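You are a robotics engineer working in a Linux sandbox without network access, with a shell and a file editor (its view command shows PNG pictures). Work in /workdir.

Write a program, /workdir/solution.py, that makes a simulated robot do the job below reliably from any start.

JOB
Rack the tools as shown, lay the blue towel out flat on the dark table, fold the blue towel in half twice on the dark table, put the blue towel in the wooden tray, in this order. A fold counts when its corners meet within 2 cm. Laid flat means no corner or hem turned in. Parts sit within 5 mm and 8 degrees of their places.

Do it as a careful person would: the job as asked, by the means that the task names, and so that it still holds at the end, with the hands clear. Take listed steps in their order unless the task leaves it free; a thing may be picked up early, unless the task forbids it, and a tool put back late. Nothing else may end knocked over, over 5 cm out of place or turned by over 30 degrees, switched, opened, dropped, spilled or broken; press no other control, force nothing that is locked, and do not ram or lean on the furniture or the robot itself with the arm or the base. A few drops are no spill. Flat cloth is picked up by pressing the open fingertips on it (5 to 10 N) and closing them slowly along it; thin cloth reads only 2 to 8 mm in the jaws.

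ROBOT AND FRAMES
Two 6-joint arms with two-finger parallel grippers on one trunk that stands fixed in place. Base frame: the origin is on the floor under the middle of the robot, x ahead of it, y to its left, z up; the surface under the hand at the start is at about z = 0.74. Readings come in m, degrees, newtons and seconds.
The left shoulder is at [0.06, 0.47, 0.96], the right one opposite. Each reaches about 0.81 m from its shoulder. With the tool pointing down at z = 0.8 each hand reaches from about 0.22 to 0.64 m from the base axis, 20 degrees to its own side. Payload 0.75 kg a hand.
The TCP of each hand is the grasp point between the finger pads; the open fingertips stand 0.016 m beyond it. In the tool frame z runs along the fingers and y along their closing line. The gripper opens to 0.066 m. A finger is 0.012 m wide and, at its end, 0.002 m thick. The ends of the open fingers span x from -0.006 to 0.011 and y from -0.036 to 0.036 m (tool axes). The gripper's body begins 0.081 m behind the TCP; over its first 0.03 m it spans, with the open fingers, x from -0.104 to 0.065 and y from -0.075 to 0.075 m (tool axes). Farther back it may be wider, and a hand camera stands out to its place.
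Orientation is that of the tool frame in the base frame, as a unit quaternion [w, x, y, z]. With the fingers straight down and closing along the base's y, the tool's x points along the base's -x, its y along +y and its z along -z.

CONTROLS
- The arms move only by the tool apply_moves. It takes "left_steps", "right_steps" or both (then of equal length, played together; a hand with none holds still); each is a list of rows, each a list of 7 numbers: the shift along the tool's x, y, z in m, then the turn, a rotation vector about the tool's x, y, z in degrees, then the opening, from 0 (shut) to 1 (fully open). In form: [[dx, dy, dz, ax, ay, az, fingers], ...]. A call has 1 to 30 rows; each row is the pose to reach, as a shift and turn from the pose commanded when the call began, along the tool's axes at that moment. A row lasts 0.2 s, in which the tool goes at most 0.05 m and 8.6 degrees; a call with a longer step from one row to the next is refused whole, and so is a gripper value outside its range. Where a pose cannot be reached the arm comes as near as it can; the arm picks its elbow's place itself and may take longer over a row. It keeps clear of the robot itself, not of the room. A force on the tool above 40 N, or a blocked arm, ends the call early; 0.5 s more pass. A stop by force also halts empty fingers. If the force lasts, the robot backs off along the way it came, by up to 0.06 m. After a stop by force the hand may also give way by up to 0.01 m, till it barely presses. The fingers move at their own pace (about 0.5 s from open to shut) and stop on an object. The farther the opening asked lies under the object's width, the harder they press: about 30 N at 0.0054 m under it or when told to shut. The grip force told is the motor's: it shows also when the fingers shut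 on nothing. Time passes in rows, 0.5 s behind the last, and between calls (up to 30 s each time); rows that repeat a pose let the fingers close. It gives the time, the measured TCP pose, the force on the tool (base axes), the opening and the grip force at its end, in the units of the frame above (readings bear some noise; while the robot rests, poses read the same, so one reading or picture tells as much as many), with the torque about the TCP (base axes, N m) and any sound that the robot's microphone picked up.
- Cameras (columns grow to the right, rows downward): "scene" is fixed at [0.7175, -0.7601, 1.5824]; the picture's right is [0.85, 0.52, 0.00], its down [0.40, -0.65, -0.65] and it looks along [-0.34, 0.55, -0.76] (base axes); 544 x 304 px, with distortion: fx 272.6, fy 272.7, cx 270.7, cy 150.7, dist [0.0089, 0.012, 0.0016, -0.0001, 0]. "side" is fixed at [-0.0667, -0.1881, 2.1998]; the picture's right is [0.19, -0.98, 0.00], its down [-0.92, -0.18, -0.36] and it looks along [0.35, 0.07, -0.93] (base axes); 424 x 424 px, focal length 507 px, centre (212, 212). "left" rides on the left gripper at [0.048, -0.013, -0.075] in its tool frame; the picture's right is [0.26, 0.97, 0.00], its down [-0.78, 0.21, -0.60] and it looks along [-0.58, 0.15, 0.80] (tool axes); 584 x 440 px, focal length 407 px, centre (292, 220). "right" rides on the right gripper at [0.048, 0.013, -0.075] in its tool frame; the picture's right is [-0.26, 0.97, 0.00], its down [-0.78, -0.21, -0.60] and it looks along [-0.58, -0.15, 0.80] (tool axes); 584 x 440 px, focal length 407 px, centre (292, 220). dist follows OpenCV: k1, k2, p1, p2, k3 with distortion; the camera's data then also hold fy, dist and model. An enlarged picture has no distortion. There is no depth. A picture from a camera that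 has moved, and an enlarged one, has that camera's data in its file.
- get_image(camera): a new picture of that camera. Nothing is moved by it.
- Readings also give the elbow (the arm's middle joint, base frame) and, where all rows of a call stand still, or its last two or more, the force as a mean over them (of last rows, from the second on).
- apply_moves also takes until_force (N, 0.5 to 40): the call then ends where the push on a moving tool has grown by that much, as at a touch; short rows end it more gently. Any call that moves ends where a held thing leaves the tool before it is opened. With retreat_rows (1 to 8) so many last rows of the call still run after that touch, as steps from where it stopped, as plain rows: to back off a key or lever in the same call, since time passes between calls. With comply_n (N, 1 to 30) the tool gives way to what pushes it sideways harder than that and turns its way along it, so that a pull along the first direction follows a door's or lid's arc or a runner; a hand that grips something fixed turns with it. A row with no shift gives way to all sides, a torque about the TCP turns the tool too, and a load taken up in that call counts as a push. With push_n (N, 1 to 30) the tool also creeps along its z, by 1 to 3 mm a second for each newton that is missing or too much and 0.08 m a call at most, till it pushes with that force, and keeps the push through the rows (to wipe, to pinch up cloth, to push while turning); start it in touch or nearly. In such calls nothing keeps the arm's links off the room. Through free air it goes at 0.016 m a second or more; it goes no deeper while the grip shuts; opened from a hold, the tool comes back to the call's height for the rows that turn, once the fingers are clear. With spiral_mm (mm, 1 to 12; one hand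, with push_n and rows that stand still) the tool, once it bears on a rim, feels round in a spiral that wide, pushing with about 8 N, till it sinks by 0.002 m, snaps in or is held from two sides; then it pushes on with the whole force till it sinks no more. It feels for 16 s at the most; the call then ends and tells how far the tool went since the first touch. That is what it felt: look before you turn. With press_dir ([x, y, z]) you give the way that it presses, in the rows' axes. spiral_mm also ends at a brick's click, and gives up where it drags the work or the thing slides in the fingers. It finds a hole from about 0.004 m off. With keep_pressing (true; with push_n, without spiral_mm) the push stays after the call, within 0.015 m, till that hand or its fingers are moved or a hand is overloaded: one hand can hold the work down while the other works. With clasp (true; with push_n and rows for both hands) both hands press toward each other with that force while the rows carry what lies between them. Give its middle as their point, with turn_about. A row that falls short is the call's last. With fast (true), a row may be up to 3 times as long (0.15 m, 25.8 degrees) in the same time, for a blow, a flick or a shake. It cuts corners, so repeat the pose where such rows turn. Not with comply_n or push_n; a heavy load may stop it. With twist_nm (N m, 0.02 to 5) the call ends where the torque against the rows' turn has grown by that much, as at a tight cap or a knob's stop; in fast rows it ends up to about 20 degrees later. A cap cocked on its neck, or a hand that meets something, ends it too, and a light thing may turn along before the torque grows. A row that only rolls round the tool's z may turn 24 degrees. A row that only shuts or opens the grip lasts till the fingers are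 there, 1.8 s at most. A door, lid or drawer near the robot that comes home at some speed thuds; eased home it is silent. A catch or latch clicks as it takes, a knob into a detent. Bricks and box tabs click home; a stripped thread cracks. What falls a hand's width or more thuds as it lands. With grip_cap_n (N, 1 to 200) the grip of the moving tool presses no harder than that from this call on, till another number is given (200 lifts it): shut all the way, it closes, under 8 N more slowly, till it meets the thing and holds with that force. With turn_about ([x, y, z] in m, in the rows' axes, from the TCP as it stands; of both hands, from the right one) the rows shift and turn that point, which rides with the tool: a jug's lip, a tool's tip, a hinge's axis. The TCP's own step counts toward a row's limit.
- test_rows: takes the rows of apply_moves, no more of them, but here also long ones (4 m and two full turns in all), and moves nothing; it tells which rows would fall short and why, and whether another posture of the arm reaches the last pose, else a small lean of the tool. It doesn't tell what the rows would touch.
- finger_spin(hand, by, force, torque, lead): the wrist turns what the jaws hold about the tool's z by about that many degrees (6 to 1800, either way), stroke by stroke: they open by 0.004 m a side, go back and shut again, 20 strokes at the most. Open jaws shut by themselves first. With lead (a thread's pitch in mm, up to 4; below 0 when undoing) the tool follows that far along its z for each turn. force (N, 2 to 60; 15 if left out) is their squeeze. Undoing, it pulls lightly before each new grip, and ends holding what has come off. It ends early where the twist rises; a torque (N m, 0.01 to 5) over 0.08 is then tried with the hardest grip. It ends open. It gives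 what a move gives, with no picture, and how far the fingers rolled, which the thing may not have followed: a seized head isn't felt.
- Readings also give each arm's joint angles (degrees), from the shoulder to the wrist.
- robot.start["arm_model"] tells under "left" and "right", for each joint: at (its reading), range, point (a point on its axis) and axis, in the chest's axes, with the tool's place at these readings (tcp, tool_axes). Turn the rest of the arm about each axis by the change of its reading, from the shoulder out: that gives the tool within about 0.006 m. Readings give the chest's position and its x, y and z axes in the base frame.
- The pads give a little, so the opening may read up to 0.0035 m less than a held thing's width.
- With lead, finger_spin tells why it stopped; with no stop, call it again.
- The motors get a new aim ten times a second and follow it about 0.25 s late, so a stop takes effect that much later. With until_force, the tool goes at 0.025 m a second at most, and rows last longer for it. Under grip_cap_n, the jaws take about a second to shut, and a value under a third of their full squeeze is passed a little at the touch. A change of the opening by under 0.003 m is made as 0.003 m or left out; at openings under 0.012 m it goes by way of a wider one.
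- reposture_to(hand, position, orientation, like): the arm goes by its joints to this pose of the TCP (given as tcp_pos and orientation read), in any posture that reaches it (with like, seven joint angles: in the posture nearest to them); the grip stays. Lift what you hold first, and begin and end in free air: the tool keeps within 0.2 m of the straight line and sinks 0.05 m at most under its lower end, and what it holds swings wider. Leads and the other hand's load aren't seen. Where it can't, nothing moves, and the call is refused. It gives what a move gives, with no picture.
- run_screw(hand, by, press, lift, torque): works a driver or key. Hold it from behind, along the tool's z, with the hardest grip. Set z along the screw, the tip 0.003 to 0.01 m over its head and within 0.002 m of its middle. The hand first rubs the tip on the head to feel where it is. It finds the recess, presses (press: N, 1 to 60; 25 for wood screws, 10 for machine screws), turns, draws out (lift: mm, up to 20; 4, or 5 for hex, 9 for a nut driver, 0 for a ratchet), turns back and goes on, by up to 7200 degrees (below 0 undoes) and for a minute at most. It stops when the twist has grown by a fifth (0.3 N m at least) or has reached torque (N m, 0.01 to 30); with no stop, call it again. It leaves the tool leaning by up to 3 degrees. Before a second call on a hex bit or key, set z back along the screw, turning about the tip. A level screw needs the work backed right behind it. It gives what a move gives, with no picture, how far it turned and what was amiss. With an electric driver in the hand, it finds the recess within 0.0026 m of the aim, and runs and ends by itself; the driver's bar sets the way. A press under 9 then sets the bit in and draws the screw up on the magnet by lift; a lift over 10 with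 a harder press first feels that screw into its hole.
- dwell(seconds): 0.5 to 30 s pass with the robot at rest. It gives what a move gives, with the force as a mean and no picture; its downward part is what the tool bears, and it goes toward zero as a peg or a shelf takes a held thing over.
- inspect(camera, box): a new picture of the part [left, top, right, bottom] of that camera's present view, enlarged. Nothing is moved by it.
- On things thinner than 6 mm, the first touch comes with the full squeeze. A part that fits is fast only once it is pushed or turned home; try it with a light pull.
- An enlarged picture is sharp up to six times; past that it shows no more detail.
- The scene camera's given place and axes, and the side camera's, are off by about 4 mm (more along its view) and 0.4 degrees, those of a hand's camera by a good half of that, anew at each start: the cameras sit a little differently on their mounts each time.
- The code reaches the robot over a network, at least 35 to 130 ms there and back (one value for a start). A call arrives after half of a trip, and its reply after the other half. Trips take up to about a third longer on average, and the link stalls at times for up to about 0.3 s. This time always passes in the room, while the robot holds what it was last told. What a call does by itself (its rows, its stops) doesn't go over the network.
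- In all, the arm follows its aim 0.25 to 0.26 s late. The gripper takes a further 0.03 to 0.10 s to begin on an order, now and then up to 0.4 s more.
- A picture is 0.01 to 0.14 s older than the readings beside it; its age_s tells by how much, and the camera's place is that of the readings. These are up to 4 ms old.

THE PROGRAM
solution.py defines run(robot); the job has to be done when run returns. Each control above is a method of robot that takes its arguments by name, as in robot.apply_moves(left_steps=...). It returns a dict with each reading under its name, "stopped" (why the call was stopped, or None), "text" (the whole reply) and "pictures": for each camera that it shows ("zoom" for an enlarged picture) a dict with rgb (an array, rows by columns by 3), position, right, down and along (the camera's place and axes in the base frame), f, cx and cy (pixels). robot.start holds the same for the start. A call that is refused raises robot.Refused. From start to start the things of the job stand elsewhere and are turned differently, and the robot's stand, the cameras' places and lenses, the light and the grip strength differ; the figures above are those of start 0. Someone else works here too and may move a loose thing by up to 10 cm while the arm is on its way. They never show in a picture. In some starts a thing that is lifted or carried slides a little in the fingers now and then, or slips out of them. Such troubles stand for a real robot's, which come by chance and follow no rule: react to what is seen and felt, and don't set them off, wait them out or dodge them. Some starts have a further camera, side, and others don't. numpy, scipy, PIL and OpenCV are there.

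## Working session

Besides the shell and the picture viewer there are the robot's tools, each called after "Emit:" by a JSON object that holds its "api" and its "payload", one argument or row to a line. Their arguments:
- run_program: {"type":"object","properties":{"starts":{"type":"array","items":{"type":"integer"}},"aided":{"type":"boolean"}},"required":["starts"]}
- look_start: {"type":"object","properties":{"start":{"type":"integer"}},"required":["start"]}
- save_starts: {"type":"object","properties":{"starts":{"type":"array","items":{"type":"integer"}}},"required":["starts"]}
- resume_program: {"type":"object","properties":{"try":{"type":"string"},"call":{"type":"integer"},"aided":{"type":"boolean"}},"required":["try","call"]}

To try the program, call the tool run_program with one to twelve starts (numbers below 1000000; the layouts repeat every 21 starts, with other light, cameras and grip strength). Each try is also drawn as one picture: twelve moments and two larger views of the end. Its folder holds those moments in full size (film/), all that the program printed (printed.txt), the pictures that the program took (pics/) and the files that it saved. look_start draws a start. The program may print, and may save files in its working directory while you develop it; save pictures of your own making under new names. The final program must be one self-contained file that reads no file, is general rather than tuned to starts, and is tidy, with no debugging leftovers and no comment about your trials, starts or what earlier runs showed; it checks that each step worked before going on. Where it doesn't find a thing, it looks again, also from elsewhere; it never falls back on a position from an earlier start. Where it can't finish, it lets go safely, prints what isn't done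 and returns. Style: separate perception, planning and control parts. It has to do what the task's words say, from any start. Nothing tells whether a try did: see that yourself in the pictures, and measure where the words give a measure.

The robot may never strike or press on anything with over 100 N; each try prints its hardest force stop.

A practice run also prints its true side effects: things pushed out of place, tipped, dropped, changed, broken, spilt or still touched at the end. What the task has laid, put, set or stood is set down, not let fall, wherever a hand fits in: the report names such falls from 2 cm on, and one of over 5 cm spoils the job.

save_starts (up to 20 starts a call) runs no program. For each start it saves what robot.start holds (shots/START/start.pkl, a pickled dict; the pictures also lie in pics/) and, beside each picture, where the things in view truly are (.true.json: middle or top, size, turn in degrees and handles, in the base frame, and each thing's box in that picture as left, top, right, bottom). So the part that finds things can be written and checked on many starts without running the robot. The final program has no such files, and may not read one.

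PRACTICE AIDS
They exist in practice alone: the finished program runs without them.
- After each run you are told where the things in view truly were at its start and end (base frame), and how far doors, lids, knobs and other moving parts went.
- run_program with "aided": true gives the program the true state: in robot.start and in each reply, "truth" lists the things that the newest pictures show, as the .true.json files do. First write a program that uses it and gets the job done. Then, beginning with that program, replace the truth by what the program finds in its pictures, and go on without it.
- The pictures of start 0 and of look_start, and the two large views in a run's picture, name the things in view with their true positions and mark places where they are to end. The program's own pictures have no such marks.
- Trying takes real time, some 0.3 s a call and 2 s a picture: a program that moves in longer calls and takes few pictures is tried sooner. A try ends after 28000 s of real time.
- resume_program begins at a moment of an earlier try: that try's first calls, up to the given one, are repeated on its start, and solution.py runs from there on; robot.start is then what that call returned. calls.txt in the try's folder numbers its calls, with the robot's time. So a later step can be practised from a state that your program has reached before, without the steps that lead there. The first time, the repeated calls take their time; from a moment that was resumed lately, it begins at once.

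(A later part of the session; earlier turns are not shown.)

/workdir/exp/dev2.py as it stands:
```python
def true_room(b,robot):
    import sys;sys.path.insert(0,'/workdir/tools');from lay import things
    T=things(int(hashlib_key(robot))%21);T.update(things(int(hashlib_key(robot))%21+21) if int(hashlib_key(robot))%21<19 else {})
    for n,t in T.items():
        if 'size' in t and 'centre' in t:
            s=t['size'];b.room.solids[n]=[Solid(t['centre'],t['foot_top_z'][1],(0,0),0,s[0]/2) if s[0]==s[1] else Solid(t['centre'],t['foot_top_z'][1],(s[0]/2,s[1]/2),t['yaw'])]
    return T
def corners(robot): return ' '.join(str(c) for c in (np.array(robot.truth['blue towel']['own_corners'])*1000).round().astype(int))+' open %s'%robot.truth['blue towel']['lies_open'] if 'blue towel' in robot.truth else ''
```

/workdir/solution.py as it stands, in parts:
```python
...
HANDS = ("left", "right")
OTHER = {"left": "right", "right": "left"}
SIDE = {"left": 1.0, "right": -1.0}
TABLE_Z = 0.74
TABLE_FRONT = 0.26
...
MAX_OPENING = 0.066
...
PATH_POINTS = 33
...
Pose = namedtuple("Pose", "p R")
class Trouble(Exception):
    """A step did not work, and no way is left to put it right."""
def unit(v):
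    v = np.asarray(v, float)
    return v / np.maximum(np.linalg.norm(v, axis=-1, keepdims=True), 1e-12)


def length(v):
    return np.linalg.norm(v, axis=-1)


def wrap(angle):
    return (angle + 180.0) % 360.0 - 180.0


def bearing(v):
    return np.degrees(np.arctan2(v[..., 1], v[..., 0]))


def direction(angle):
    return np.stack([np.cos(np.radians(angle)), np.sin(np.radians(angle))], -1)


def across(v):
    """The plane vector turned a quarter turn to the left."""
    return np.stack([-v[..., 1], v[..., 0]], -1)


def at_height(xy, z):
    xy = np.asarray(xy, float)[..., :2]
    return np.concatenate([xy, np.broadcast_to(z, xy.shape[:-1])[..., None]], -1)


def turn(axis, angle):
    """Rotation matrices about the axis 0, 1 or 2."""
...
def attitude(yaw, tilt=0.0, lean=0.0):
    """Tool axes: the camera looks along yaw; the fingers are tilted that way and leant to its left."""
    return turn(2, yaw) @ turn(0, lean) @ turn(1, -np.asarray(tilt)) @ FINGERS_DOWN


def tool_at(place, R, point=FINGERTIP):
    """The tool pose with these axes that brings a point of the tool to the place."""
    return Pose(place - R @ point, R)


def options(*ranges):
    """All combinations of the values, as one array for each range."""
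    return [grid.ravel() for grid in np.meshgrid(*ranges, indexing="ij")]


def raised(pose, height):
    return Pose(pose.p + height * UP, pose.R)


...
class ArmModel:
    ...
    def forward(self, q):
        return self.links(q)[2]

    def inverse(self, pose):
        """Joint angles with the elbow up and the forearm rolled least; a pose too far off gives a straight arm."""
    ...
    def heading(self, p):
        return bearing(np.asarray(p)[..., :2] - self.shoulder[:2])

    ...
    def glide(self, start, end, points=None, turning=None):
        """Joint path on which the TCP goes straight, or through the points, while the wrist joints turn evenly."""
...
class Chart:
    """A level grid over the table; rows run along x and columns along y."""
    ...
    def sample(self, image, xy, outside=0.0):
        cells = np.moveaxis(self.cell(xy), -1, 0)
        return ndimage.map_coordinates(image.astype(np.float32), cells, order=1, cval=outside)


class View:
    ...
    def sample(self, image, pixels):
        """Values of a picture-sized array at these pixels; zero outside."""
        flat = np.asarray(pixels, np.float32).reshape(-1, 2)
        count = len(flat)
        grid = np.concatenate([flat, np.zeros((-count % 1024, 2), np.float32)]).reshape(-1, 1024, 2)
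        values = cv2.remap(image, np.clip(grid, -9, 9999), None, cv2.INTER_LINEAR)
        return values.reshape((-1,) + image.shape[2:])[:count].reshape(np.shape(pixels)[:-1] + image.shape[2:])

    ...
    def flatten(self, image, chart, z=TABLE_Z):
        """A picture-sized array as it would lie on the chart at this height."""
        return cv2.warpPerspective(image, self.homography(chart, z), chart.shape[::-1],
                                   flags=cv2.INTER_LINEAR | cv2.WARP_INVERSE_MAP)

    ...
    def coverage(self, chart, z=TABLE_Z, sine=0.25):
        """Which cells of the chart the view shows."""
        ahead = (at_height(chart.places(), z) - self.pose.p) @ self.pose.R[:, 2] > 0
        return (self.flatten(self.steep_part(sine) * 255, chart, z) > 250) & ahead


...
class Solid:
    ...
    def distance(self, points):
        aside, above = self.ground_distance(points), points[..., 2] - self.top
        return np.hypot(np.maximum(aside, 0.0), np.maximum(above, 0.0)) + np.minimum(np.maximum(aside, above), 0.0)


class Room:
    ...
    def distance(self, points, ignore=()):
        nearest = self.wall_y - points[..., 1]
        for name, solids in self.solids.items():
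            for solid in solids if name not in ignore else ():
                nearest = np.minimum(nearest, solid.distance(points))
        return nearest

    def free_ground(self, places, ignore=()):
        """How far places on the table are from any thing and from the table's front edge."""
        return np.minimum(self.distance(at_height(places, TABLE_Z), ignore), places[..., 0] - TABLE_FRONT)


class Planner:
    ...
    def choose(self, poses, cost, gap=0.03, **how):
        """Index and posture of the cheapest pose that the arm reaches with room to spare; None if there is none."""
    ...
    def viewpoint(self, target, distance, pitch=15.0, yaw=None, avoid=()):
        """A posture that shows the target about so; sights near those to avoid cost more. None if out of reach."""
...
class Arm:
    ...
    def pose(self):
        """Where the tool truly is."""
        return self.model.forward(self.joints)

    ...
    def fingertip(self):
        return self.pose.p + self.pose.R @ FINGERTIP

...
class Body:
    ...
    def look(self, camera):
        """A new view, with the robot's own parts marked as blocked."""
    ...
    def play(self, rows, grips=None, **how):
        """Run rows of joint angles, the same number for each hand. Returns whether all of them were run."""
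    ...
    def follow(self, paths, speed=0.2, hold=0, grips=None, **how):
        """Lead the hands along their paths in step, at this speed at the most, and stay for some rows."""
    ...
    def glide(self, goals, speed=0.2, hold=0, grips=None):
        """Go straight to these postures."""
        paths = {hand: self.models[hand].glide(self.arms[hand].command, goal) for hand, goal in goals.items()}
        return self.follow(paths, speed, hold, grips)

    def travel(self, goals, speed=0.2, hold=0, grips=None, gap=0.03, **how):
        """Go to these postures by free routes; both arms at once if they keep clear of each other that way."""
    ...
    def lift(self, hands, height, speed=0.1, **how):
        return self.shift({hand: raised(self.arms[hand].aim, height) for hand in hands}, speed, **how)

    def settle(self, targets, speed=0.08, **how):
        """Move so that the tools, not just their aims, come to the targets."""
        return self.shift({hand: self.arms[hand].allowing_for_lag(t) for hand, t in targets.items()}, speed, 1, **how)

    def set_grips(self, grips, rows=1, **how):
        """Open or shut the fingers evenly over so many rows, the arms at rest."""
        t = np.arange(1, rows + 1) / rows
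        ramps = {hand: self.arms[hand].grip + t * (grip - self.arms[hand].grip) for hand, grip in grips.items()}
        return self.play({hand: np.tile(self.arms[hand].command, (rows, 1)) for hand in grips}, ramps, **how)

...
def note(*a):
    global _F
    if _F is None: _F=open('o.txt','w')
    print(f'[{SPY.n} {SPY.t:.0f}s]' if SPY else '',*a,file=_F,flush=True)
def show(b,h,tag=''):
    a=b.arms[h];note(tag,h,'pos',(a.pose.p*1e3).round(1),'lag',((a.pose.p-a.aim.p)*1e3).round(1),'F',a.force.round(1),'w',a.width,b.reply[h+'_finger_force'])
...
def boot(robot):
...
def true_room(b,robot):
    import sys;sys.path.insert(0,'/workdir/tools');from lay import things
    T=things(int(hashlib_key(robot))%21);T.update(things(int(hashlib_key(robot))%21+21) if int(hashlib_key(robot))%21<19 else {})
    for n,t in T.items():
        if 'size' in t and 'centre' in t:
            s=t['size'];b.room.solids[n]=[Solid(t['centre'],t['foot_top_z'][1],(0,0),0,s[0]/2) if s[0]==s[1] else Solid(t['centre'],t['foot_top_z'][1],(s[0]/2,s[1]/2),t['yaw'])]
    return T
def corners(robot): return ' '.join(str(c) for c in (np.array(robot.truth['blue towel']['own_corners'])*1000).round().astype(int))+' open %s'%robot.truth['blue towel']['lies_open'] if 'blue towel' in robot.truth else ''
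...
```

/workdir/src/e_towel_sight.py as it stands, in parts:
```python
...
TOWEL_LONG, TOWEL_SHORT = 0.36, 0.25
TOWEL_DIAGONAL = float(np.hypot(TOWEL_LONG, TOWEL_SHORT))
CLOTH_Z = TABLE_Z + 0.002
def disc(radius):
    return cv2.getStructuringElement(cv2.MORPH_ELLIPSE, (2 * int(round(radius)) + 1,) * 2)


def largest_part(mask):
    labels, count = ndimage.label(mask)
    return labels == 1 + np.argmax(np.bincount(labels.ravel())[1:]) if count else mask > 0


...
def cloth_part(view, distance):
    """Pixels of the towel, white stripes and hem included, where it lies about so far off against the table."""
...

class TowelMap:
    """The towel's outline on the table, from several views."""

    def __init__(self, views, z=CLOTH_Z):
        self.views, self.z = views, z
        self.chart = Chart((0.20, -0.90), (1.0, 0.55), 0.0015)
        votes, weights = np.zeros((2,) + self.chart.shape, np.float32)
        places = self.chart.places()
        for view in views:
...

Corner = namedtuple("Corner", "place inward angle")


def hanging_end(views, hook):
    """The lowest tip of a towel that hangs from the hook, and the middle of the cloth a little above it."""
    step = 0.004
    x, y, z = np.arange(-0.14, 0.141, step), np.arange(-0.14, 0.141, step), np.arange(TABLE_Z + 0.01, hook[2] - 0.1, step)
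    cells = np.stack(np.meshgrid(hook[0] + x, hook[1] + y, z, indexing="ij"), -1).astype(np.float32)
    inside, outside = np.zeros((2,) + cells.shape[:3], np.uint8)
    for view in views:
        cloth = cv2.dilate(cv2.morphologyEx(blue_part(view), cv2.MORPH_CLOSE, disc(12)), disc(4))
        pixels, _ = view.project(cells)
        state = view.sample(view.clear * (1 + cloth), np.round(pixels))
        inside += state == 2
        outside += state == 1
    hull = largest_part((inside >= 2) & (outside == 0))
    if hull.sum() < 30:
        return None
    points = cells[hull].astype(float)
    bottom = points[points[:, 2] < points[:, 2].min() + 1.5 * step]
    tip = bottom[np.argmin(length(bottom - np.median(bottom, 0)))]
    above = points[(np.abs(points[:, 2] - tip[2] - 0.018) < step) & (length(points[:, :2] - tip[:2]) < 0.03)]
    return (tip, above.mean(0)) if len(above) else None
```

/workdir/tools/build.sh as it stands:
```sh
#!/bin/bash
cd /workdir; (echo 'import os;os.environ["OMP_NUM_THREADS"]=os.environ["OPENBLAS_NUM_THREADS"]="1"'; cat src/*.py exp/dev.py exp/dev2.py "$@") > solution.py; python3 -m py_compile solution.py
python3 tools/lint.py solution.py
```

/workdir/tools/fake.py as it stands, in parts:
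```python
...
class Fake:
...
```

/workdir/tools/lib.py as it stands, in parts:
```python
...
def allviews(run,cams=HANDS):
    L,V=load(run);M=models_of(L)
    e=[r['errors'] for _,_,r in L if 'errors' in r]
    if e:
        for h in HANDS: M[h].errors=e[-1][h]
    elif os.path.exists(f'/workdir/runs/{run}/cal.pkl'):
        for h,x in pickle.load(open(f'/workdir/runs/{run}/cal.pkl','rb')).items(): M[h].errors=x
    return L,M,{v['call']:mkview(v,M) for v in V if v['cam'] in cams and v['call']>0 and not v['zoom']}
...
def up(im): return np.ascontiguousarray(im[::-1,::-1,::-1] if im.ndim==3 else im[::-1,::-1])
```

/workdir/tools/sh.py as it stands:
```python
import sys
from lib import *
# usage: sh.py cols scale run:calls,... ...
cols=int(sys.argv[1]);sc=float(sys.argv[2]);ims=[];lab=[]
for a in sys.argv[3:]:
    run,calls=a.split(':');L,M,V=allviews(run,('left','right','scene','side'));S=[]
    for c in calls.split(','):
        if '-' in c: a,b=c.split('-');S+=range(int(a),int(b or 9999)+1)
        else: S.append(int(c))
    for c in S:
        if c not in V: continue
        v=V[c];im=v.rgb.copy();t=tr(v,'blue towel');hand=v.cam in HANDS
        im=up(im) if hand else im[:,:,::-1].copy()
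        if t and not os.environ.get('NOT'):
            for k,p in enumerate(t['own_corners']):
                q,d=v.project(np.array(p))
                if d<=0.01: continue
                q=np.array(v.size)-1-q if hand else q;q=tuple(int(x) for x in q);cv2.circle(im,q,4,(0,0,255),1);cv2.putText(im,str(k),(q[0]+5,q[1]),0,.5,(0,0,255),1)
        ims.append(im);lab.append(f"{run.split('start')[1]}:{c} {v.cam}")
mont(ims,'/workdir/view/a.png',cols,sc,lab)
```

View /workdir/view/a.png

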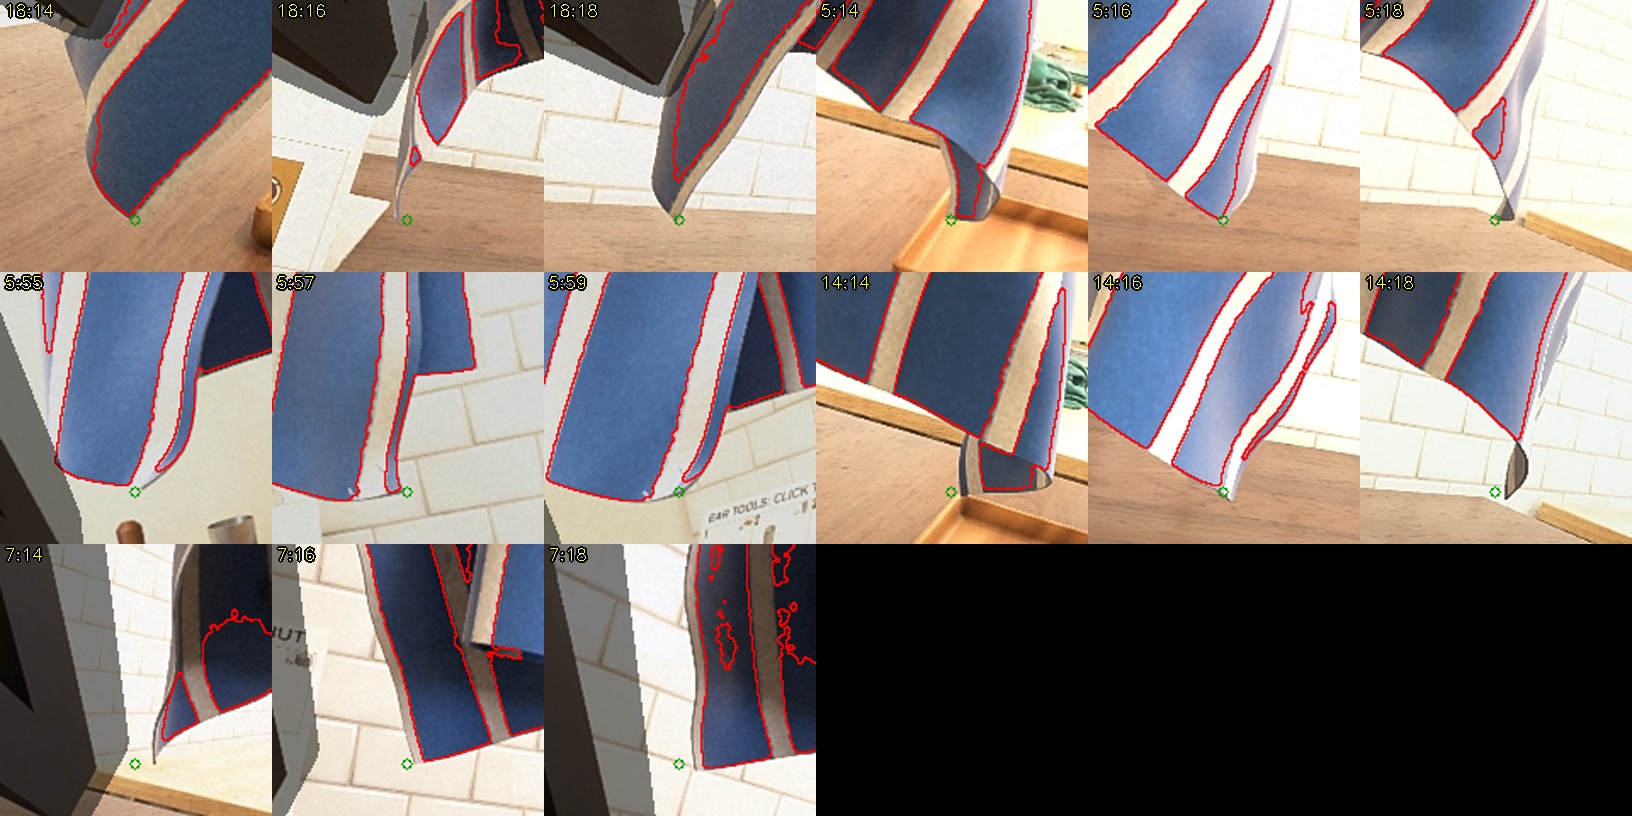

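```bash
cd /workdir && python3 - <<'E'
s=open('src/e_towel_sight.py').read()
s=s[:s.index("class TowelMap:")]+'''Corner = namedtuple("Corner", "place inward angle")
Rectangle = namedtuple("Rectangle", "centre axes size")


class TowelMap:
    """The towel's outline on the table, from one or more views."""

    def __init__(self, views, z=CLOTH_Z, chart=Chart((0.20, -0.90), (1.0, 0.55), 0.0015)):
        self.views, self.chart = views, chart
        votes, weights = np.zeros((2,) + chart.shape, np.float32)
        places = chart.places()
        for view in views:
            height = view.pose.p[2] - z
            weight = view.coverage(chart, z, 0.5) * (height ** 2 / (height ** 2 + length(places - view.pose.p[:2]) ** 2)) ** 4
            votes += weight * view.flatten(cloth_part(view, 1.15 * height) * 255, chart, z) / 255.0
            weights += weight
        self.seen = weights > 0
        self.mask = ndimage.binary_fill_holes(largest_part(votes > 0.55 * weights))
        self.area = self.mask.sum() * chart.step ** 2
        self.found = self.area > 0.001
        if self.found:
            contour = max(cv2.findContours(self.mask.astype(np.uint8), cv2.RETR_EXTERNAL, cv2.CHAIN_APPROX_NONE)[0], key=len)
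            self.outline = chart.place(contour[:, 0, ::-1])
            self.centre = places[self.mask].mean(0)

    def unseen_rim(self):
        """Places next to the outline that no view shows."""
        rim = cv2.dilate(self.mask.astype(np.uint8), disc(5)) > 0
        return self.chart.place(np.argwhere(rim & ~self.seen))

    def around(self, places, radius=0.03):
        """Within the radius of each place: the share of cloth, the way toward it and the share that is seen."""
        offsets = (np.argwhere(disc(8)) - 8) * radius / 8
        spots = np.asarray(places)[..., None, :] + offsets
        cloth = self.chart.sample(self.mask, spots)
        return cloth.mean(-1), unit(cloth @ offsets), self.chart.sample(self.seen, spots).mean(-1)

    def tips(self):
        """The pointed places of the outline that are in full view, sharpest first."""
        share, inward, seen = self.around(self.outline)
        share = ndimage.gaussian_filter1d(share, 1.5, mode="wrap")
        peaks = (share == ndimage.minimum_filter1d(share, int(0.04 / self.chart.step), mode="wrap")) & (share < 0.42) & (seen > 0.8)
        return sorted((Corner(self.outline[i], inward[i], 360.0 * share[i]) for i in np.flatnonzero(peaks)), key=lambda c: c.angle)

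    def tip_near(self, place, reach):
        return min((c for c in self.tips() if length(c.place - place) < reach), key=lambda c: length(c.place - place), default=None)

    def rectangle(self):
        """The smallest rectangle round the outline; its first axis is the longer one."""
        centre, size, angle = cv2.minAreaRect(self.outline.astype(np.float32))
        if size[0] < size[1]:
            size, angle = size[::-1], angle + 90.0
        return Rectangle(np.array(centre), turn(2, angle)[:2, :2].T, np.array(size))


'''
open('src/e_towel_sight.py','w').write(s)
E
cat > src/h_towel_plan.py <<'E'
# ======================================================================================
# Planning: where and how to work the towel
# ======================================================================================

PINCH_OPENING = 0.04
PINCH_INSET = 0.015
PINCH_REACH = 0.66


def beyond_reach(planner, places, reach=PINCH_REACH):
    return np.maximum(length(places - planner.model.shoulder[:2]) - reach, 0.0)


def plan_lane(planners, room):
    """Start and direction of a free strip along which the right hand can draw out the towel."""
    x, y, angle = options(np.arange(0.32, 0.50, 0.01), np.arange(-0.08, 0.16, 0.01), np.arange(-90.0, -29.0, 5.0))
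    start, way = np.stack([x, y], -1), direction(angle)
    strip = start[:, None] + np.linspace(-0.05, 0.42, 12)[:, None] * way[:, None]
    wanted = np.array([0.06, 0.08, 0.10, 0.11, 0.11, 0.11, 0.11, 0.10, 0.08, 0.07, 0.07, 0.08])
    cost = np.maximum(wanted - room.free_ground(strip), 0.0).max(-1)
    cost += 2.0 * (beyond_reach(planners["right"], strip[:, 1], 0.63) + beyond_reach(planners["right"], strip[:, -1], 0.63)
                   + beyond_reach(planners["left"], strip[:, 3], 0.64))
    best = np.argmin(cost + 0.01 * np.abs(angle + 70.0) / 20 + 0.05 * length(start - [0.38, 0.06]))
    return start[best], way[best]


def plan_spot(planners, room):
    """Middle of the place for the flat towel, and the way from its near to its far long edge."""
    x, y, angle = options(np.arange(0.39, 0.52, 0.005), np.arange(-0.22, 0.16, 0.01), np.arange(-30.0, 31.0, 5.0))
    centre, way = np.stack([x, y], -1), direction(angle)
    u, v = options(np.linspace(-0.5, 0.5, 5) * TOWEL_SHORT, np.linspace(-0.5, 0.5, 7) * TOWEL_LONG)
    sheet = centre[:, None] + u[:, None] * way[:, None] + v[:, None] * across(way)[:, None]
    cost = np.maximum(0.06 - room.distance(at_height(sheet, TABLE_Z)), 0.0).max(-1)
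    cost += np.maximum(0.08 - room.distance(at_height(sheet, 0.85), ["base plate"]), 0.0).max(-1)
    cost += 2.0 * np.maximum(TABLE_FRONT + 0.03 - sheet[..., 0], 0.0).max(-1)
    for hand in HANDS:
        cost += beyond_reach(planners[hand], sheet[:, v * SIDE[hand] > 0.4 * TOWEL_LONG], 0.62).max(-1)
    best = np.argmin(cost + 0.01 * np.abs(angle) / 30 + 0.02 * length(centre - [0.42, -0.04]))
    return centre[best], way[best]


def plan_pinch(planner, places, closing, cost=0.0, slack=30.0, **how):
    """The best of the places for a pinch that closes about along the given bearings: (index, posture) or None."""
    places, closing = np.atleast_2d(places), np.atleast_1d(closing)
    index, flip, off, tilt = options(np.arange(len(places)), (-90.0, 90.0), np.linspace(-slack, slack, 9), np.arange(0.0, 43.0, 6.0))
    yaw = closing[index] + flip + off
    poses = tool_at(at_height(places[index], CLOTH_Z), attitude(yaw, tilt))
    cost = (np.broadcast_to(cost, len(places))[index] + np.abs(off) / 20 + tilt / 30
            + np.abs(wrap(yaw - planner.model.heading(places[index]))) / 120)
    found = planner.choose(poses, cost, gap=0.01, opening=PINCH_OPENING, touch_table=True, **how)
    return found and (index[found[0]], found[1])


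def plan_hold(planner, place, yaw, tilt=0.0, slack=30.0):
    """A posture with the fingertips at the place and the pads about along the yaw."""
    off, tilts, lean = options(np.linspace(-slack, slack, 7), np.arange(0.0, 100.0, 6.0), (-20.0, -10.0, 0.0, 10.0, 20.0))
    poses = tool_at(place, attitude(yaw + off, tilts, lean))
    found = planner.choose(poses, np.abs(off) / 20 + np.abs(tilts - tilt) / 30 + np.abs(lean) / 8, gap=0.008, touch_table=True, other=False)
    if found is None:
        raise Trouble("the %s arm cannot hold the towel there" % planner.arm.hand)
    return found[1]


E
cat > src/r_towel.py <<'E'
# ======================================================================================
# Control: the towel
# ======================================================================================

class TowelWork:
    """Spreads, folds and puts away the towel."""

    def __init__(self, body, place):
        self.body, self.arms, self.planners, self.room = body, body.arms, body.planners, body.room
        self.place = place

    def holds(self, hand):
        return self.arms[hand].grip == 0 and self.arms[hand].width > 0.001

    def parking(self, hand):
        model = self.body.models[hand]
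        place = np.array([0.36, SIDE[hand] * 0.34, 1.06])
        return model.inverse(Pose(place, attitude(model.heading(place), 10.0)))

    def view_from_above(self, hand, place, distance, avoid=()):
        spot = at_height(place, TABLE_Z)
        goal = self.planners[hand].viewpoint(spot, distance, 10.0, avoid=avoid)
        if goal is None:
            return None
        self.body.travel({hand: goal}, hold=2, grips={hand: MAX_OPENING})
        return self.body.look(hand)

    def map_towel(self, hands=HANDS, least=2):
        """Look at the towel from above till its whole outline is seen."""
        views, target = [], self.place
        for _ in range(5):
            hand = min(hands, key=lambda h: length(target - self.body.models[h].shoulder[:2]) + 0.1 * sum(v.model.hand == h for v in views))
            if OTHER[hand] in hands and length(self.arms[OTHER[hand]].pose.p[:2] - target) < 0.25:
                self.body.travel({OTHER[hand]: self.parking(OTHER[hand])})
            view = self.view_from_above(hand, target, 0.40, [v.pose.p for v in views])
            if view is None:
                break
            views.append(view)
            towel = TowelMap(views)
            if not towel.found:
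                continue
            self.place, unseen = towel.centre, towel.unseen_rim()
            if len(unseen) < 10 and len(views) >= least:
                break
            target = towel.centre if len(unseen) < 10 else (towel.centre + unseen[np.argmax(length(unseen - towel.centre))]) / 2
        return TowelMap(views)

    def pinch(self, postures, opening=PINCH_OPENING):
        """Press the open fingertips on the cloth and close them slowly along it."""
        targets = {hand: self.body.models[hand].forward(q) for hand, q in postures.items()}
        above = {hand: self.body.models[hand].inverse(raised(t, 0.075)) for hand, t in targets.items()}
        self.body.travel(above, hold=1, grips=dict.fromkeys(postures, MAX_OPENING), gap=0.02)
        for hand in postures: self.body.look(hand)  #DEV
        for height in (0.03, 0.008, -0.005):
            self.body.settle({hand: raised(t, height) for hand, t in targets.items()}, grips=dict.fromkeys(postures, opening))
        for hand in postures: show(self.body, hand, 'pressed %s' % (self.arms[hand].pose.p - targets[hand].p))  #DEV
        count = int(opening / 0.005)
        quiver = np.outer(np.arange(count + 3) % 2, np.eye(6)[5]) * 0.8
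        closing = np.append(np.linspace(opening, 0.0, count + 1)[1:], [0.0] * 3)
        self.body.play({hand: self.arms[hand].command + quiver for hand in postures}, dict.fromkeys(postures, closing))
        for hand in postures: show(self.body, hand, 'pinched %s' % (self.arms[hand].pose.p - targets[hand].p))  #DEV
        return all(self.holds(hand) for hand in postures)

    def pinch_corners(self, corners):
        postures = {}
        for hand, corner in corners.items():
            found = plan_pinch(self.planners[hand], corner.place + PINCH_INSET * corner.inward, bearing(corner.inward),
                               other=None if self.holds(OTHER[hand]) else False)
            if found is None:
                return False
            postures[hand] = found[1]
        return self.pinch(postures)

    def let_go(self, hands):
        """Open the fingers just over the table and draw them up."""
        self.body.set_grips(dict.fromkeys(hands, 0.03))
        self.body.lift(hands, 0.10, grips=dict.fromkeys(hands, 0.045))

    def pick_heap(self, towel):
        """Pinch an outer tip of the heap with the right hand."""
        rim = towel.outline[::6]
        share, inward, _ = towel.around(rim)
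        found = plan_pinch(self.planners["right"], rim + PINCH_INSET * inward, bearing(inward), 12.0 * share, other=False)
        if found is None:
            raise Trouble("the towel is out of reach")
        self.body.travel({"left": self.parking("left")})
        return self.pinch({"right": found[1]})

    def hang_and_draw(self, start, way):
        """Let the towel hang from the right hand, then draw it out on the table so that its lowest tip trails."""
        planner, arm = self.planners["right"], self.arms["right"]
        shoulder, here = arm.model.shoulder[:2], arm.fingertip[:2]
        drawn_in = shoulder + unit(here - shoulder) * min(length(here - shoulder), 0.58)
        for place, z, speed in ((drawn_in, 1.20, 0.18), (start - 0.05 * way, 1.22, 0.15), (start + 0.40 * way, 0.775, 0.12)):
            self.body.glide({"right": plan_hold(planner, at_height(place, z), arm.model.heading(place), slack=0.0)}, speed, hold=2)
        self.lower(["right"], 0.004, 0.02 * way)

    def lower(self, hands, height, shift=np.zeros(2)):
        """Bring the fingertips down to this height over the table."""
        self.body.settle({hand: tool_at(at_height(self.arms[hand].fingertip[:2] + shift, CLOTH_Z + height), self.arms[hand].pose.R) for hand in hands})

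    def trailing_tip(self, start, way):
        """The far end of the towel that the right hand has drawn out, as the left hand's camera shows it."""
        views, target = [], start + 0.04 * way
        for _ in range(3):
            views.append(self.view_from_above("left", target, 0.30, [v.pose.p for v in views]))
            if views[-1] is None:
                return None
            towel = TowelMap(views)
            if not towel.found:
                target = target + 0.08 * way
                continue
            target = towel.outline[np.argmax(length(towel.outline - self.arms["right"].fingertip[:2]))]
            tip = towel.tip_near(target, 0.02)
            if tip is not None:
                return tip
        return None

    def carry_together(self, goals, speed=0.15, hold=0):
        """Bring both hands to these postures while the distance between them changes evenly."""
        t = np.linspace(0.0, 1.0, PATH_POINTS)[:, None]
        a, b = ({hand: self.body.models[hand].forward(q[hand]).p for hand in HANDS}
                for q in ({hand: arm.command for hand, arm in self.arms.items()}, goals))
        spans = [ends["left"] - ends["right"] for ends in (a, b)]
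        middle = (1 - t) * (a["left"] + a["right"]) / 2 + t * (b["left"] + b["right"]) / 2
        span = unit((1 - t) * spans[0] + t * spans[1]) * ((1 - t) * length(spans[0]) + t * length(spans[1]))
        self.body.follow({hand: self.body.models[hand].glide(self.arms[hand].command, goals[hand], middle + SIDE[hand] * span / 2)
                          for hand in HANDS}, speed, hold)

    def abreast(self, middle, z, way, span, pads=90.0):
        """Postures that hold the cloth so far apart across the way, the pads turned inward from it by this angle."""
        return {hand: plan_hold(self.planners[hand], at_height(middle + SIDE[hand] * span / 2 * across(way), z), bearing(way) - SIDE[hand] * pads)
                for hand in HANDS}

    def lay_down(self, end, way, span, drop):
        """Hang the cloth between the hands, then draw it onto the table so that they stop either side of the end."""
        tips = {hand: arm.fingertip for hand, arm in self.arms.items()}
        apart = tips["left"] - tips["right"]
        top, start = TABLE_Z + drop + 0.08, end - (drop + 0.06) * way
        self.body.lift(HANDS, 0.06)
        self.carry_together(self.abreast((tips["left"] + tips["right"])[:2] / 2, top + 0.04, -across(unit(apart[:2])), min(span, length(apart)), 60.0))
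        self.carry_together(self.abreast(start, top + 0.02, way, span), hold=3)
        note('hung', corners(self.body.robot) if self.body.look('scene') else 0)  #DEV
        self.carry_together(self.abreast(start + 0.005 * way, top - 0.04, way, span))
        self.carry_together(self.abreast(end - 0.02 * way, TABLE_Z + 0.025, way, span, 60.0), 0.10)
        self.lower(HANDS, 0.004, 0.02 * way)
        note('laid', corners(self.body.robot) if self.body.look('scene') else 0)  #DEV

    def hold_diagonal(self, towel):
        """Draw the towel out by tip after tip till two opposite corners are held. Returns their distance, or None."""
        start, way = plan_lane(self.planners, self.room)
        note('lane', start, way)  #DEV
        if not self.pick_heap(towel):
            return None
        for _ in range(4):
            self.hang_and_draw(start, way)
            self.place = start + 0.2 * way
            tip = self.trailing_tip(start, way) if self.holds("right") else None
            if tip is None:
                return None
            reach = length(tip.place - self.arms["right"].fingertip[:2])
            note('tip', tip, reach, corners(self.body.robot))  #DEV
            if reach > TOWEL_DIAGONAL - 0.045:
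                return reach - 0.035 if self.pinch_corners({"left": tip}) else None
            self.let_go(["right"])
            self.body.travel({"left": self.parking("left")})
            if not self.pinch_corners({"right": tip}):
                return None
        return None

    def hold_long_edge(self, span, centre, way):
        """Lay the towel down doubled along its diagonal and take the corner beside the left hand's one."""
        end = centre + 0.10 * way
        self.lay_down(end, way, span, 0.19)
        self.let_go(["right"])
        expected = end - 0.2 * way - 0.075 * across(way)
        view = self.view_from_above("right", expected, 0.30)
        tip = view and TowelMap([view]).tip_near(expected, 0.08)
        note('wing', tip, expected, corners(self.body.robot))  #DEV
        return tip is not None and self.holds("left") and self.pinch_corners({"right": tip})


E
cat > exp/cl3.py <<'E'
def main(robot):
    b,_=boot(robot);T=true_room(b,robot);W=TowelWork(b,np.array(T['blue towel']['centre'][:2]))
    m=W.map_towel();note('area',m.area,m.centre,corners(robot))
    centre,way=plan_spot(b.planners,b.room);note('spot',centre,way)
    span=W.hold_diagonal(m)
    if span is None or not W.hold_long_edge(span,centre,way): return
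    W.lay_down(centre+.11*way,way,.305,.225);W.let_go(HANDS)
    for k in range(2):
        W.place=centre;m=W.map_towel();r=m.rectangle();note('area',m.area,r,corners(robot))
        if k==1: return
        cs={h:m.tip_near(centre-.125*way+SIDE[h]*.18*across(way),.09) for h in HANDS};note(cs)
        if None in cs.values() or not W.pinch_corners(cs): return
        W.lay_down(centre+.11*way,way,.315,.225);W.let_go(HANDS)
E
cat > /tmp/a.py <<'E'
import sys;sys.path.insert(0,'/workdir/tools')
from fake import *
import fake,time
L,M,V=allviews('006_start0')
src=open('/workdir/solution.py').read()
for n in (14,5,7,18,2,6,3,4):
    os.makedirs(f'/tmp/f_start{n}',exist_ok=True);os.chdir(f'/tmp/f_start{n}');G={};exec(src,G)
    G['boot']=lambda r:(setattr(r,'body',G['Body'](r)) or r.body,None)
    m=TowelMap([V[23]]);m.tip_near=lambda p,r:Corner(p,unit(np.array([.42,-.05])-p),90.)
    G['TowelMap']=lambda v:m
    G['TowelWork'].trailing_tip=lambda s,a,w:Corner(a,w,90.)
    G['run'](Fake(n));print(n,[l for l in open('o.txt') if 'lane' in l or 'spot' in l],open('o.txt').read()[-100:])
E
tools/build.sh exp/cl3.py; python3 /tmp/a.py
```

```text
wall 2 cpu 2
14 ['[10 14s] spot [0.455 0.08 ] [ 0.9848 -0.1736]\n', '[10 14s] lane [0.42 0.04] [ 0.5736 -0.8192]\n'] 4651]), axes=array([[ 0.9708,  0.24  ],
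       [-0.24  ,  0.9708]]), size=array([0.2227, 0.1485])) 

wall 2 cpu 2
5 ['[10 15s] spot [ 0.445 -0.03 ] [1. 0.]\n', '[10 15s] lane [0.39 0.06] [ 0.5   -0.866]\n'] 4651]), axes=array([[ 0.9708,  0.24  ],
       [-0.24  ,  0.9708]]), size=array([0.2227, 0.1485])) 

wall 2 cpu 2
7 ['[10 16s] spot [ 0.47 -0.15] [0.9397 0.342 ]\n', '[10 16s] lane [0.37 0.06] [ 0.5   -0.866]\n'] 0.0), 'right': Corner(place=array([ 0.4141, -0.3619]), inward=array([0.0189, 0.9998]), angle=90.0)}

Traceback (most recent call last):
  File "<string>", line 1189, in run
  File "<string>", line 1221, in main
  File "<string>", line 1151, in hold_long_edge
  File "<string>", line 1122, in lay_down
  File "<string>", line 1109, in abreast
  File "<string>", line 758, in plan_hold
Trouble: the right arm cannot hold the towel there

wall 2 cpu 2
18 ['[10 14s] spot [ 0.415 -0.1  ] [1. 0.]\n', '[10 14s] lane [0.39 0.06] [ 0.5736 -0.8192]\n'] reast
  File "<string>", line 758, in plan_hold
Trouble: the right arm cannot hold the towel there


Traceback (most recent call last):
  File "<string>", line 1189, in run
  File "<string>", line 1222, in main
  File "<string>", line 1122, in lay_down
  File "<string>", line 1109, in abreast
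  File "<string>", line 758, in plan_hold
Trouble: the left arm cannot hold the towel there

wall 2 cpu 2
2 ['[10 16s] spot [ 0.415 -0.1  ] [1. 0.]\n', '[10 16s] lane [0.35 0.03] [ 0.5   -0.866]\n'] breast
  File "<string>", line 758, in plan_hold
Trouble: the left arm cannot hold the towel there


wall 2 cpu 2
6 ['[10 15s] spot [ 0.465 -0.13 ] [0.9659 0.2588]\n', '[10 15s] lane [0.42 0.04] [ 0.5736 -0.8192]\n'] ner(place=array([ 0.3878, -0.2283]), inward=array([0.1776, 0.9841]), angle=90.0) [ 0.3878 -0.2283] 

wall 2 cpu 2
3 ['[10 15s] spot [0.435 0.07 ] [ 0.9962 -0.0872]\n', '[10 15s] lane [0.33 0.1 ] [ 0.7071 -0.7071]\n'] 4651]), axes=array([[ 0.9708,  0.24  ],
       [-0.24  ,  0.9708]]), size=array([0.2227, 0.1485])) 

wall 2 cpu 2
4 ['[10 16s] spot [0.45 0.08] [ 0.9962 -0.0872]\n', '[10 16s] lane [0.33 0.09] [ 0.7071 -0.7071]\n'] 4651]), axes=array([[ 0.9708,  0.24  ],
       [-0.24  ,  0.9708]]), size=array([0.2227, 0.1485])) 
```

Emit:
{"api": "run_program", "payload": {
  "starts": [14,5,3,4],
  "aided": true
}}

```text
start 14: the program ran to its end; ended at 55 s after 26 calls; force stops 0; side effects: bar towel is still touched; picture: runs/009_start14/film.png
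truly, at the start (base frame, m): tool stand middle [0.61, 0.401, 0.766], turned 94.0 degrees; small shaker middle [0.394, 0.551, 0.789], turned 128.0 degrees; copper jigger middle [0.36, 0.415, 0.776], turned -30.0 degrees; walnut muddler middle [0.629, 0.554, 0.816], turned -174.0 degrees; short bar spoon middle [0.285, 0.378, 0.757], turned -90.0 degrees; strainer top middle [0.457, 0.412, 0.764], turned -64.0 degrees; shaker cap middle [0.456, 0.268, 0.751], turned 134.0 degrees; blue towel middle [0.626, -0.235, 0.76], its own corners [[0.631, -0.317, 0.744], [0.729, -0.297, 0.741], [0.647, -0.231, 0.798], [0.505, -0.257, 0.741]], 23% lying open; dark table top [0.63, 0.1, 0.74], turned -90.0 degrees; wooden tray top [0.372, -0.237, 0.746], turned -88.0 degrees; wooden tray middle [0.372, -0.237, 0.755], turned -88.0 degrees; spoon rest middle [0.285, 0.382, 0.748], turned -90.0 degrees
truly, at the end (base frame, m): tool stand middle [0.61, 0.401, 0.766], turned 94.0 degrees; small shaker middle [0.394, 0.551, 0.789], turned 128.0 degrees; copper jigger middle [0.36, 0.415, 0.776], turned -30.0 degrees; walnut muddler middle [0.629, 0.554, 0.816], turned -174.0 degrees; short bar spoon middle [0.285, 0.378, 0.757], turned -90.0 degrees; strainer top middle [0.457, 0.412, 0.764], turned -64.0 degrees; shaker cap middle [0.456, 0.268, 0.751], turned 134.0 degrees; blue towel middle [0.552, -0.108, 0.748], its own corners [[0.672, -0.301, 0.741], [0.556, -0.145, 0.741], [0.398, -0.002, 0.741], [0.507, -0.027, 0.741]], 39% lying open; dark table top [0.63, 0.1, 0.74], turned -90.0 degrees; wooden tray top [0.372, -0.237, 0.746], turned -88.0 degrees; wooden tray middle [0.372, -0.237, 0.755], turned -88.0 degrees; spoon rest middle [0.285, 0.382, 0.748], turned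 -90.0 degrees
wall 129 cpu 2

start 5: the program ran to its end; ended at 165 s after 85 calls; force stops 0; side effects: none; picture: runs/009_start5/film.png
truly, at the start (base frame, m): tool stand middle [0.597, 0.318, 0.766], turned -91.0 degrees; small shaker middle [0.485, 0.576, 0.789], turned 4.0 degrees; copper jigger middle [0.478, 0.213, 0.776], turned 84.0 degrees; walnut muddler middle [0.361, 0.4, 0.816], turned -65.0 degrees; short bar spoon middle [0.304, 0.413, 0.757], turned -87.0 degrees; strainer top middle [0.469, 0.411, 0.764], turned 60.0 degrees; shaker cap middle [0.407, 0.491, 0.751], turned 174.0 degrees; blue towel middle [0.644, -0.284, 0.76], its own corners [[0.679, -0.314, 0.741], [0.74, -0.245, 0.741], [0.662, -0.233, 0.786], [0.547, -0.405, 0.742]], 23% lying open; dark table top [0.63, 0.0, 0.74], turned -90.0 degrees; wooden tray top [0.386, -0.382, 0.746], turned -87.0 degrees; spoon rest middle [0.304, 0.418, 0.748], turned -87.0 degrees
truly, at the end (base frame, m): tool stand middle [0.597, 0.318, 0.766], turned -91.0 degrees; small shaker middle [0.485, 0.576, 0.789], turned 4.0 degrees; copper jigger middle [0.478, 0.213, 0.776], turned 84.0 degrees; walnut muddler middle [0.361, 0.4, 0.816], turned -65.0 degrees; short bar spoon middle [0.304, 0.413, 0.757], turned -87.0 degrees; strainer top middle [0.469, 0.411, 0.764], turned 60.0 degrees; shaker cap middle [0.407, 0.491, 0.751], turned 174.0 degrees; blue towel middle [0.452, -0.024, 0.744], its own corners [[0.524, 0.125, 0.741], [0.359, 0.159, 0.741], [0.356, -0.155, 0.741], [0.549, -0.193, 0.758]], 72% lying open; dark table top [0.63, 0.0, 0.74], turned -90.0 degrees; wooden tray top [0.386, -0.382, 0.746], turned -87.0 degrees; wooden tray middle [0.386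, -0.382, 0.755], turned -87.0 degrees; spoon rest middle [0.304, 0.418, 0.748], turned -87.0 degrees
wall 432 cpu 5

start 3: the program ran to its end; ended at 164 s after 87 calls; force stops 0; side effects: none; picture: runs/009_start3/film.png
truly, at the start (base frame, m): tool stand middle [0.592, 0.385, 0.766], turned 63.0 degrees; small shaker middle [0.447, 0.499, 0.789], turned -90.0 degrees; copper jigger middle [0.331, 0.458, 0.776], turned 70.0 degrees; walnut muddler middle [0.49, 0.093, 0.816], turned -84.0 degrees; short bar spoon middle [0.294, 0.304, 0.757], turned -95.0 degrees; strainer top middle [0.418, 0.227, 0.764], turned -158.0 degrees; shaker cap middle [0.595, 0.125, 0.751], turned -136.0 degrees; blue towel middle [0.661, -0.282, 0.76], its own corners [[0.667, -0.359, 0.741], [0.762, -0.33, 0.741], [0.739, -0.266, 0.749], [0.557, -0.324, 0.741]], 20% lying open; dark table top [0.63, 0.0, 0.74], turned -90.0 degrees; wooden tray top [0.368, -0.265, 0.746], turned -91.0 degrees; wooden tray middle [0.368, -0.265, 0.755], turned -91.0 degrees
truly, at the end (base frame, m): tool stand middle [0.592, 0.385, 0.766], turned 63.0 degrees; small shaker middle [0.447, 0.499, 0.789], turned -90.0 degrees; copper jigger middle [0.331, 0.458, 0.776], turned 70.0 degrees; walnut muddler middle [0.6, 0.082, 0.754], turned -98.0 degrees; short bar spoon middle [0.294, 0.304, 0.757], turned -95.0 degrees; strainer top middle [0.418, 0.227, 0.764], turned -158.0 degrees; shaker cap middle [0.595, 0.125, 0.751], turned -136.0 degrees; blue towel middle [0.426, 0.051, 0.744], its own corners [[0.304, 0.239, 0.756], [0.535, 0.211, 0.765], [0.49, -0.077, 0.742], [0.303, -0.127, 0.744]], 79% lying open; dark table top [0.63, 0.0, 0.74], turned -90.0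 degrees; wooden tray top [0.368, -0.265, 0.746], turned -91.0 degrees; spoon rest middle [0.295, 0.309, 0.748], turned -95.0 degrees; wooden tray middle [0.368, -0.265, 0.755], turned -91.0 degrees
wall 478 cpu 12

start 4: the program ran to its end; ended at 185 s after 96 calls; force stops 0; side effects: bar towel is still touched; picture: runs/009_start4/film.png
truly, at the start (base frame, m): tool stand middle [0.583, 0.441, 0.766], turned 70.0 degrees; small shaker middle [0.453, 0.499, 0.789], turned -90.0 degrees; copper jigger middle [0.37, 0.49, 0.776], turned -103.0 degrees; walnut muddler middle [0.312, 0.558, 0.816], turned -27.0 degrees; short bar spoon middle [0.292, 0.31, 0.757], turned -90.0 degrees; strainer top middle [0.447, 0.381, 0.764], turned 92.0 degrees; shaker cap middle [0.551, 0.163, 0.751], turned 43.0 degrees; blue towel middle [0.629, -0.228, 0.762], its own corners [[0.642, -0.298, 0.748], [0.732, -0.254, 0.741], [0.711, -0.175, 0.741], [0.541, -0.28, 0.741]], 20% lying open; dark table top [0.63, 0.05, 0.74], turned -90.0 degrees; wooden tray top [0.367, -0.27, 0.746], turned -90.0 degrees; spoon rest middle [0.292, 0.315, 0.748], turned -90.0 degrees; wooden tray middle [0.367, -0.27, 0.755], turned -90.0 degrees
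truly, at the end (base frame, m): tool stand middle [0.583, 0.441, 0.766], turned 70.0 degrees; small shaker middle [0.453, 0.499, 0.789], turned -90.0 degrees; copper jigger middle [0.37, 0.49, 0.776], turned -103.0 degrees; walnut muddler middle [0.312, 0.558, 0.816], turned -27.0 degrees; short bar spoon middle [0.292, 0.31, 0.757], turned -90.0 degrees; strainer top middle [0.447, 0.381, 0.764], turned 92.0 degrees; shaker cap middle [0.551, 0.163, 0.751], turned 43.0 degrees; blue towel middle [0.519, -0.042, 0.749], its own corners [[0.46, -0.114, 0.743], [0.612, -0.166, 0.759], [0.406, 0.068, 0.741], [0.416, 0.026, 0.741]], 45% lying open; dark table top [0.63, 0.05, 0.74], turned -90.0 degrees; wooden tray top [0.367, -0.27, 0.746], turned -90.0 degrees; spoon rest middle [0.292, 0.315, 0.748], turned -90.0 degrees; wooden tray middle [0.367, -0.27, 0.755], turned -90.0 degrees
wall 459 cpu 11
```

```bash
cd /workdir && cat > tools/o.sh <<'E'
#!/bin/bash
for r in "$@"; do echo "== $r"; grep -v -E "pressed|matches" /workdir/runs/$r/o.txt | sed -E 's/array\(//g; s/np.float[0-9]+//g; s/ +/ /g; s/([0-9]\.[0-9]{3})[0-9]+/\1/g; s/ pos \[[^]]*\] lag \[[^]]*\]//' | cut -c1-200; done
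E
chmod +x tools/o.sh; tools/o.sh 009_start5 009_start14; tools/o.sh 009_start3 009_start4 | grep -E "==|tip|wing|area"; python3 tools/sh.py 5 .6 009_start5:0- 009_start14:20-
```

```text
== 009_start5
[4 6s] area 0.024 [ 0.629 -0.297] [ 679 -314 741] [ 740 -245 741] [ 662 -233 786] [ 547 -405 742] open 0.23
[4 6s] spot [ 0.445 -0.03 ] [1. 0.]
[4 6s] lane [0.39 0.06] [ 0.5 -0.866]
[11 21s] pinched [0.003 0.003 0. ] right F [ 3. 1.5 12.7] w 0.002 33.4
[17 41s] tip Corner(place=[0.44 , 0.081]), inward=[ 0.505, -0.862]), angle=(113.835)) 0.409 [388 -29 741] [437 83 741] [ 547 -175 741] [ 603 -292 745] open 0.47
[23 52s] pinched [ 0.001 -0.001 -0.001] left F [-0.1 -0.3 7.2] w 0.002 9.7
[27 60s] hung [311 35 815] [ 294 156 1025] [302 -94 828] [ 295 -211 1027] open 0.22
[31 67s] laid [347 50 741] [541 155 746] [368 -78 745] [ 546 -203 746] open 0.42
[35 73s] wing Corner(place=[ 0.375, -0.070]), inward=[0.957, 0.289]), angle=(105.617)) [ 0.345 -0.105] [347 50 741] [542 155 746] [368 -77 745] [ 553 -217 752] open 0.43
[41 83s] pinched [ 0.003 0.000 -0.000] right F [-2.6 -4.3 9.2] w 0.002 10.8
[45 91s] hung [318 106 851] [ 265 115 1061] [ 266 -190 1075] [ 279 -232 858] open 0.12
[49 98s] laid [404 96 741] [551 117 747] [ 542 -180 761] [ 350 -248 741] open 0.7
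[58 119s] area 0.085 Rectangle(centre=[ 0.465, -0.066]), axes=[[ 0.033, 0.999],
 [-0.999, 0.033]]), size=[0.37 , 0.276])) [404 97 741] [578 92 741] [ 566 -186 784] [ 350 -248 741] open 0.81
[58 119s] {'left': Corner(place=[0.381, 0.12 ]), inward=[ 0.345, -0.938]), angle=(104.413)), 'right': Corner(place=[ 0.344, -0.246]), inward=[0.668, 0.743]), angle=(101.707))}
[65 130s] pinched [ 0.000 -0.002 -0.000] left F [-1.3 1.1 9.6] w 0.002 11.4
[65 130s] pinched [0.006 0.002 0.001] right F [ 2.5 1.5 16.4] w 0.005 5.7
[69 139s] hung [ 271 113 1045] [286 162 858] [ 293 -164 819] [ 269 -184 1059] open 0.12
[73 146s] laid [546 110 741] [359 159 741] [ 356 -155 741] [ 553 -178 746] open 0.71
[85 165s] area 0.074 Rectangle(centre=[ 0.441, -0.016]), axes=[[ 0., 1.],
 [-1., 0.]]), size=[0.354, 0.243])) [524 125 741] [359 159 741] [ 356 -155 741] [ 549 -193 758] open 0.72
== 009_start14
[4 6s] area 0.023 [ 0.613 -0.234] [ 631 -317 744] [ 729 -297 741] [ 647 -231 798] [ 505 -257 741] open 0.23
[4 6s] spot [0.455 0.08 ] [ 0.984 -0.173]
[4 6s] lane [0.42 0.04] [ 0.573 -0.819]
[11 20s] pinched [0.003 0.005 0.002] right F [-3.4 -0.2 7.4] w 0.001 25.8
[17 40s] tip Corner(place=[ 0.402, -0.012 ]), inward=[ 0.788, -0.615]), angle=(98.965)) 0.383 [ 662 -297 747] [ 557 -146 741] [406 -7 745] [507 -27 742] open 0.39
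[26 55s] pinched [0.007 0.000 0.002] right F [ 1.8 1.3 13.9] w 0.0 20.7
== 009_start3
[25 36s] area 0.020 [ 0.659 -0.288] [ 667 -359 741] [ 762 -330 741] [ 739 -266 749] [ 557 -324 741] open 0.2
[40 74s] tip Corner(place=[0.422 , 0.154]), inward=[ 0.495, -0.868]), angle=(116.603)) 0.403 [344 -28 741] [414 157 741] [ 511 -118 742] [ 630 -192 741] open 0.46
[58 107s] wing Corner(place=[0.341 , 0.022]), inward=[0.973, 0.228]), angle=(122.683)) [0.328 0.004 ] [327 136 741] [538 257 749] [371 32 741] [ 519 -100 749] open 0.49
[87 164s] area 0.082 Rectangle(centre=[0.423 , 0.048]), axes=[[ 0.044, 0.999 ],
== 009_start4
[25 33s] area 0.020 [ 0.626 -0.223] [ 642 -298 748] [ 732 -254 741] [ 711 -175 741] [ 541 -280 741] open 0.2
[38 66s] tip Corner(place=[0.432, 0.072 ]), inward=[ 0.467, -0.883]), angle=(117.101)) 0.328 [392 22 761] [428 76 743] [557 -30 765] [ 614 -225 752] open 0.41
[55 100s] tip Corner(place=[0.434, 0.135]), inward=[ 0.513, -0.858 ]), angle=(130.138)) 0.387 [ 391 -144 763] [ 623 -200 743] [432 -20 742] [431 121 741] open 0.51
[70 134s] tip Corner(place=[0.359 , 0.019]), inward=[ 0.696, -0.717]), angle=(134.934)) 0.345 [396 25 746] [389 26 741] [481 -14 746] [ 609 -208 750] open 0.43
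[87 169s] tip Corner(place=[0.489, 0.100]), inward=[-0.026, -0.999]), angle=(109.940)) 0.331 [ 460 -109 741] [ 631 -172 759] [406 38 741] [418 1 757] open 0.43
```

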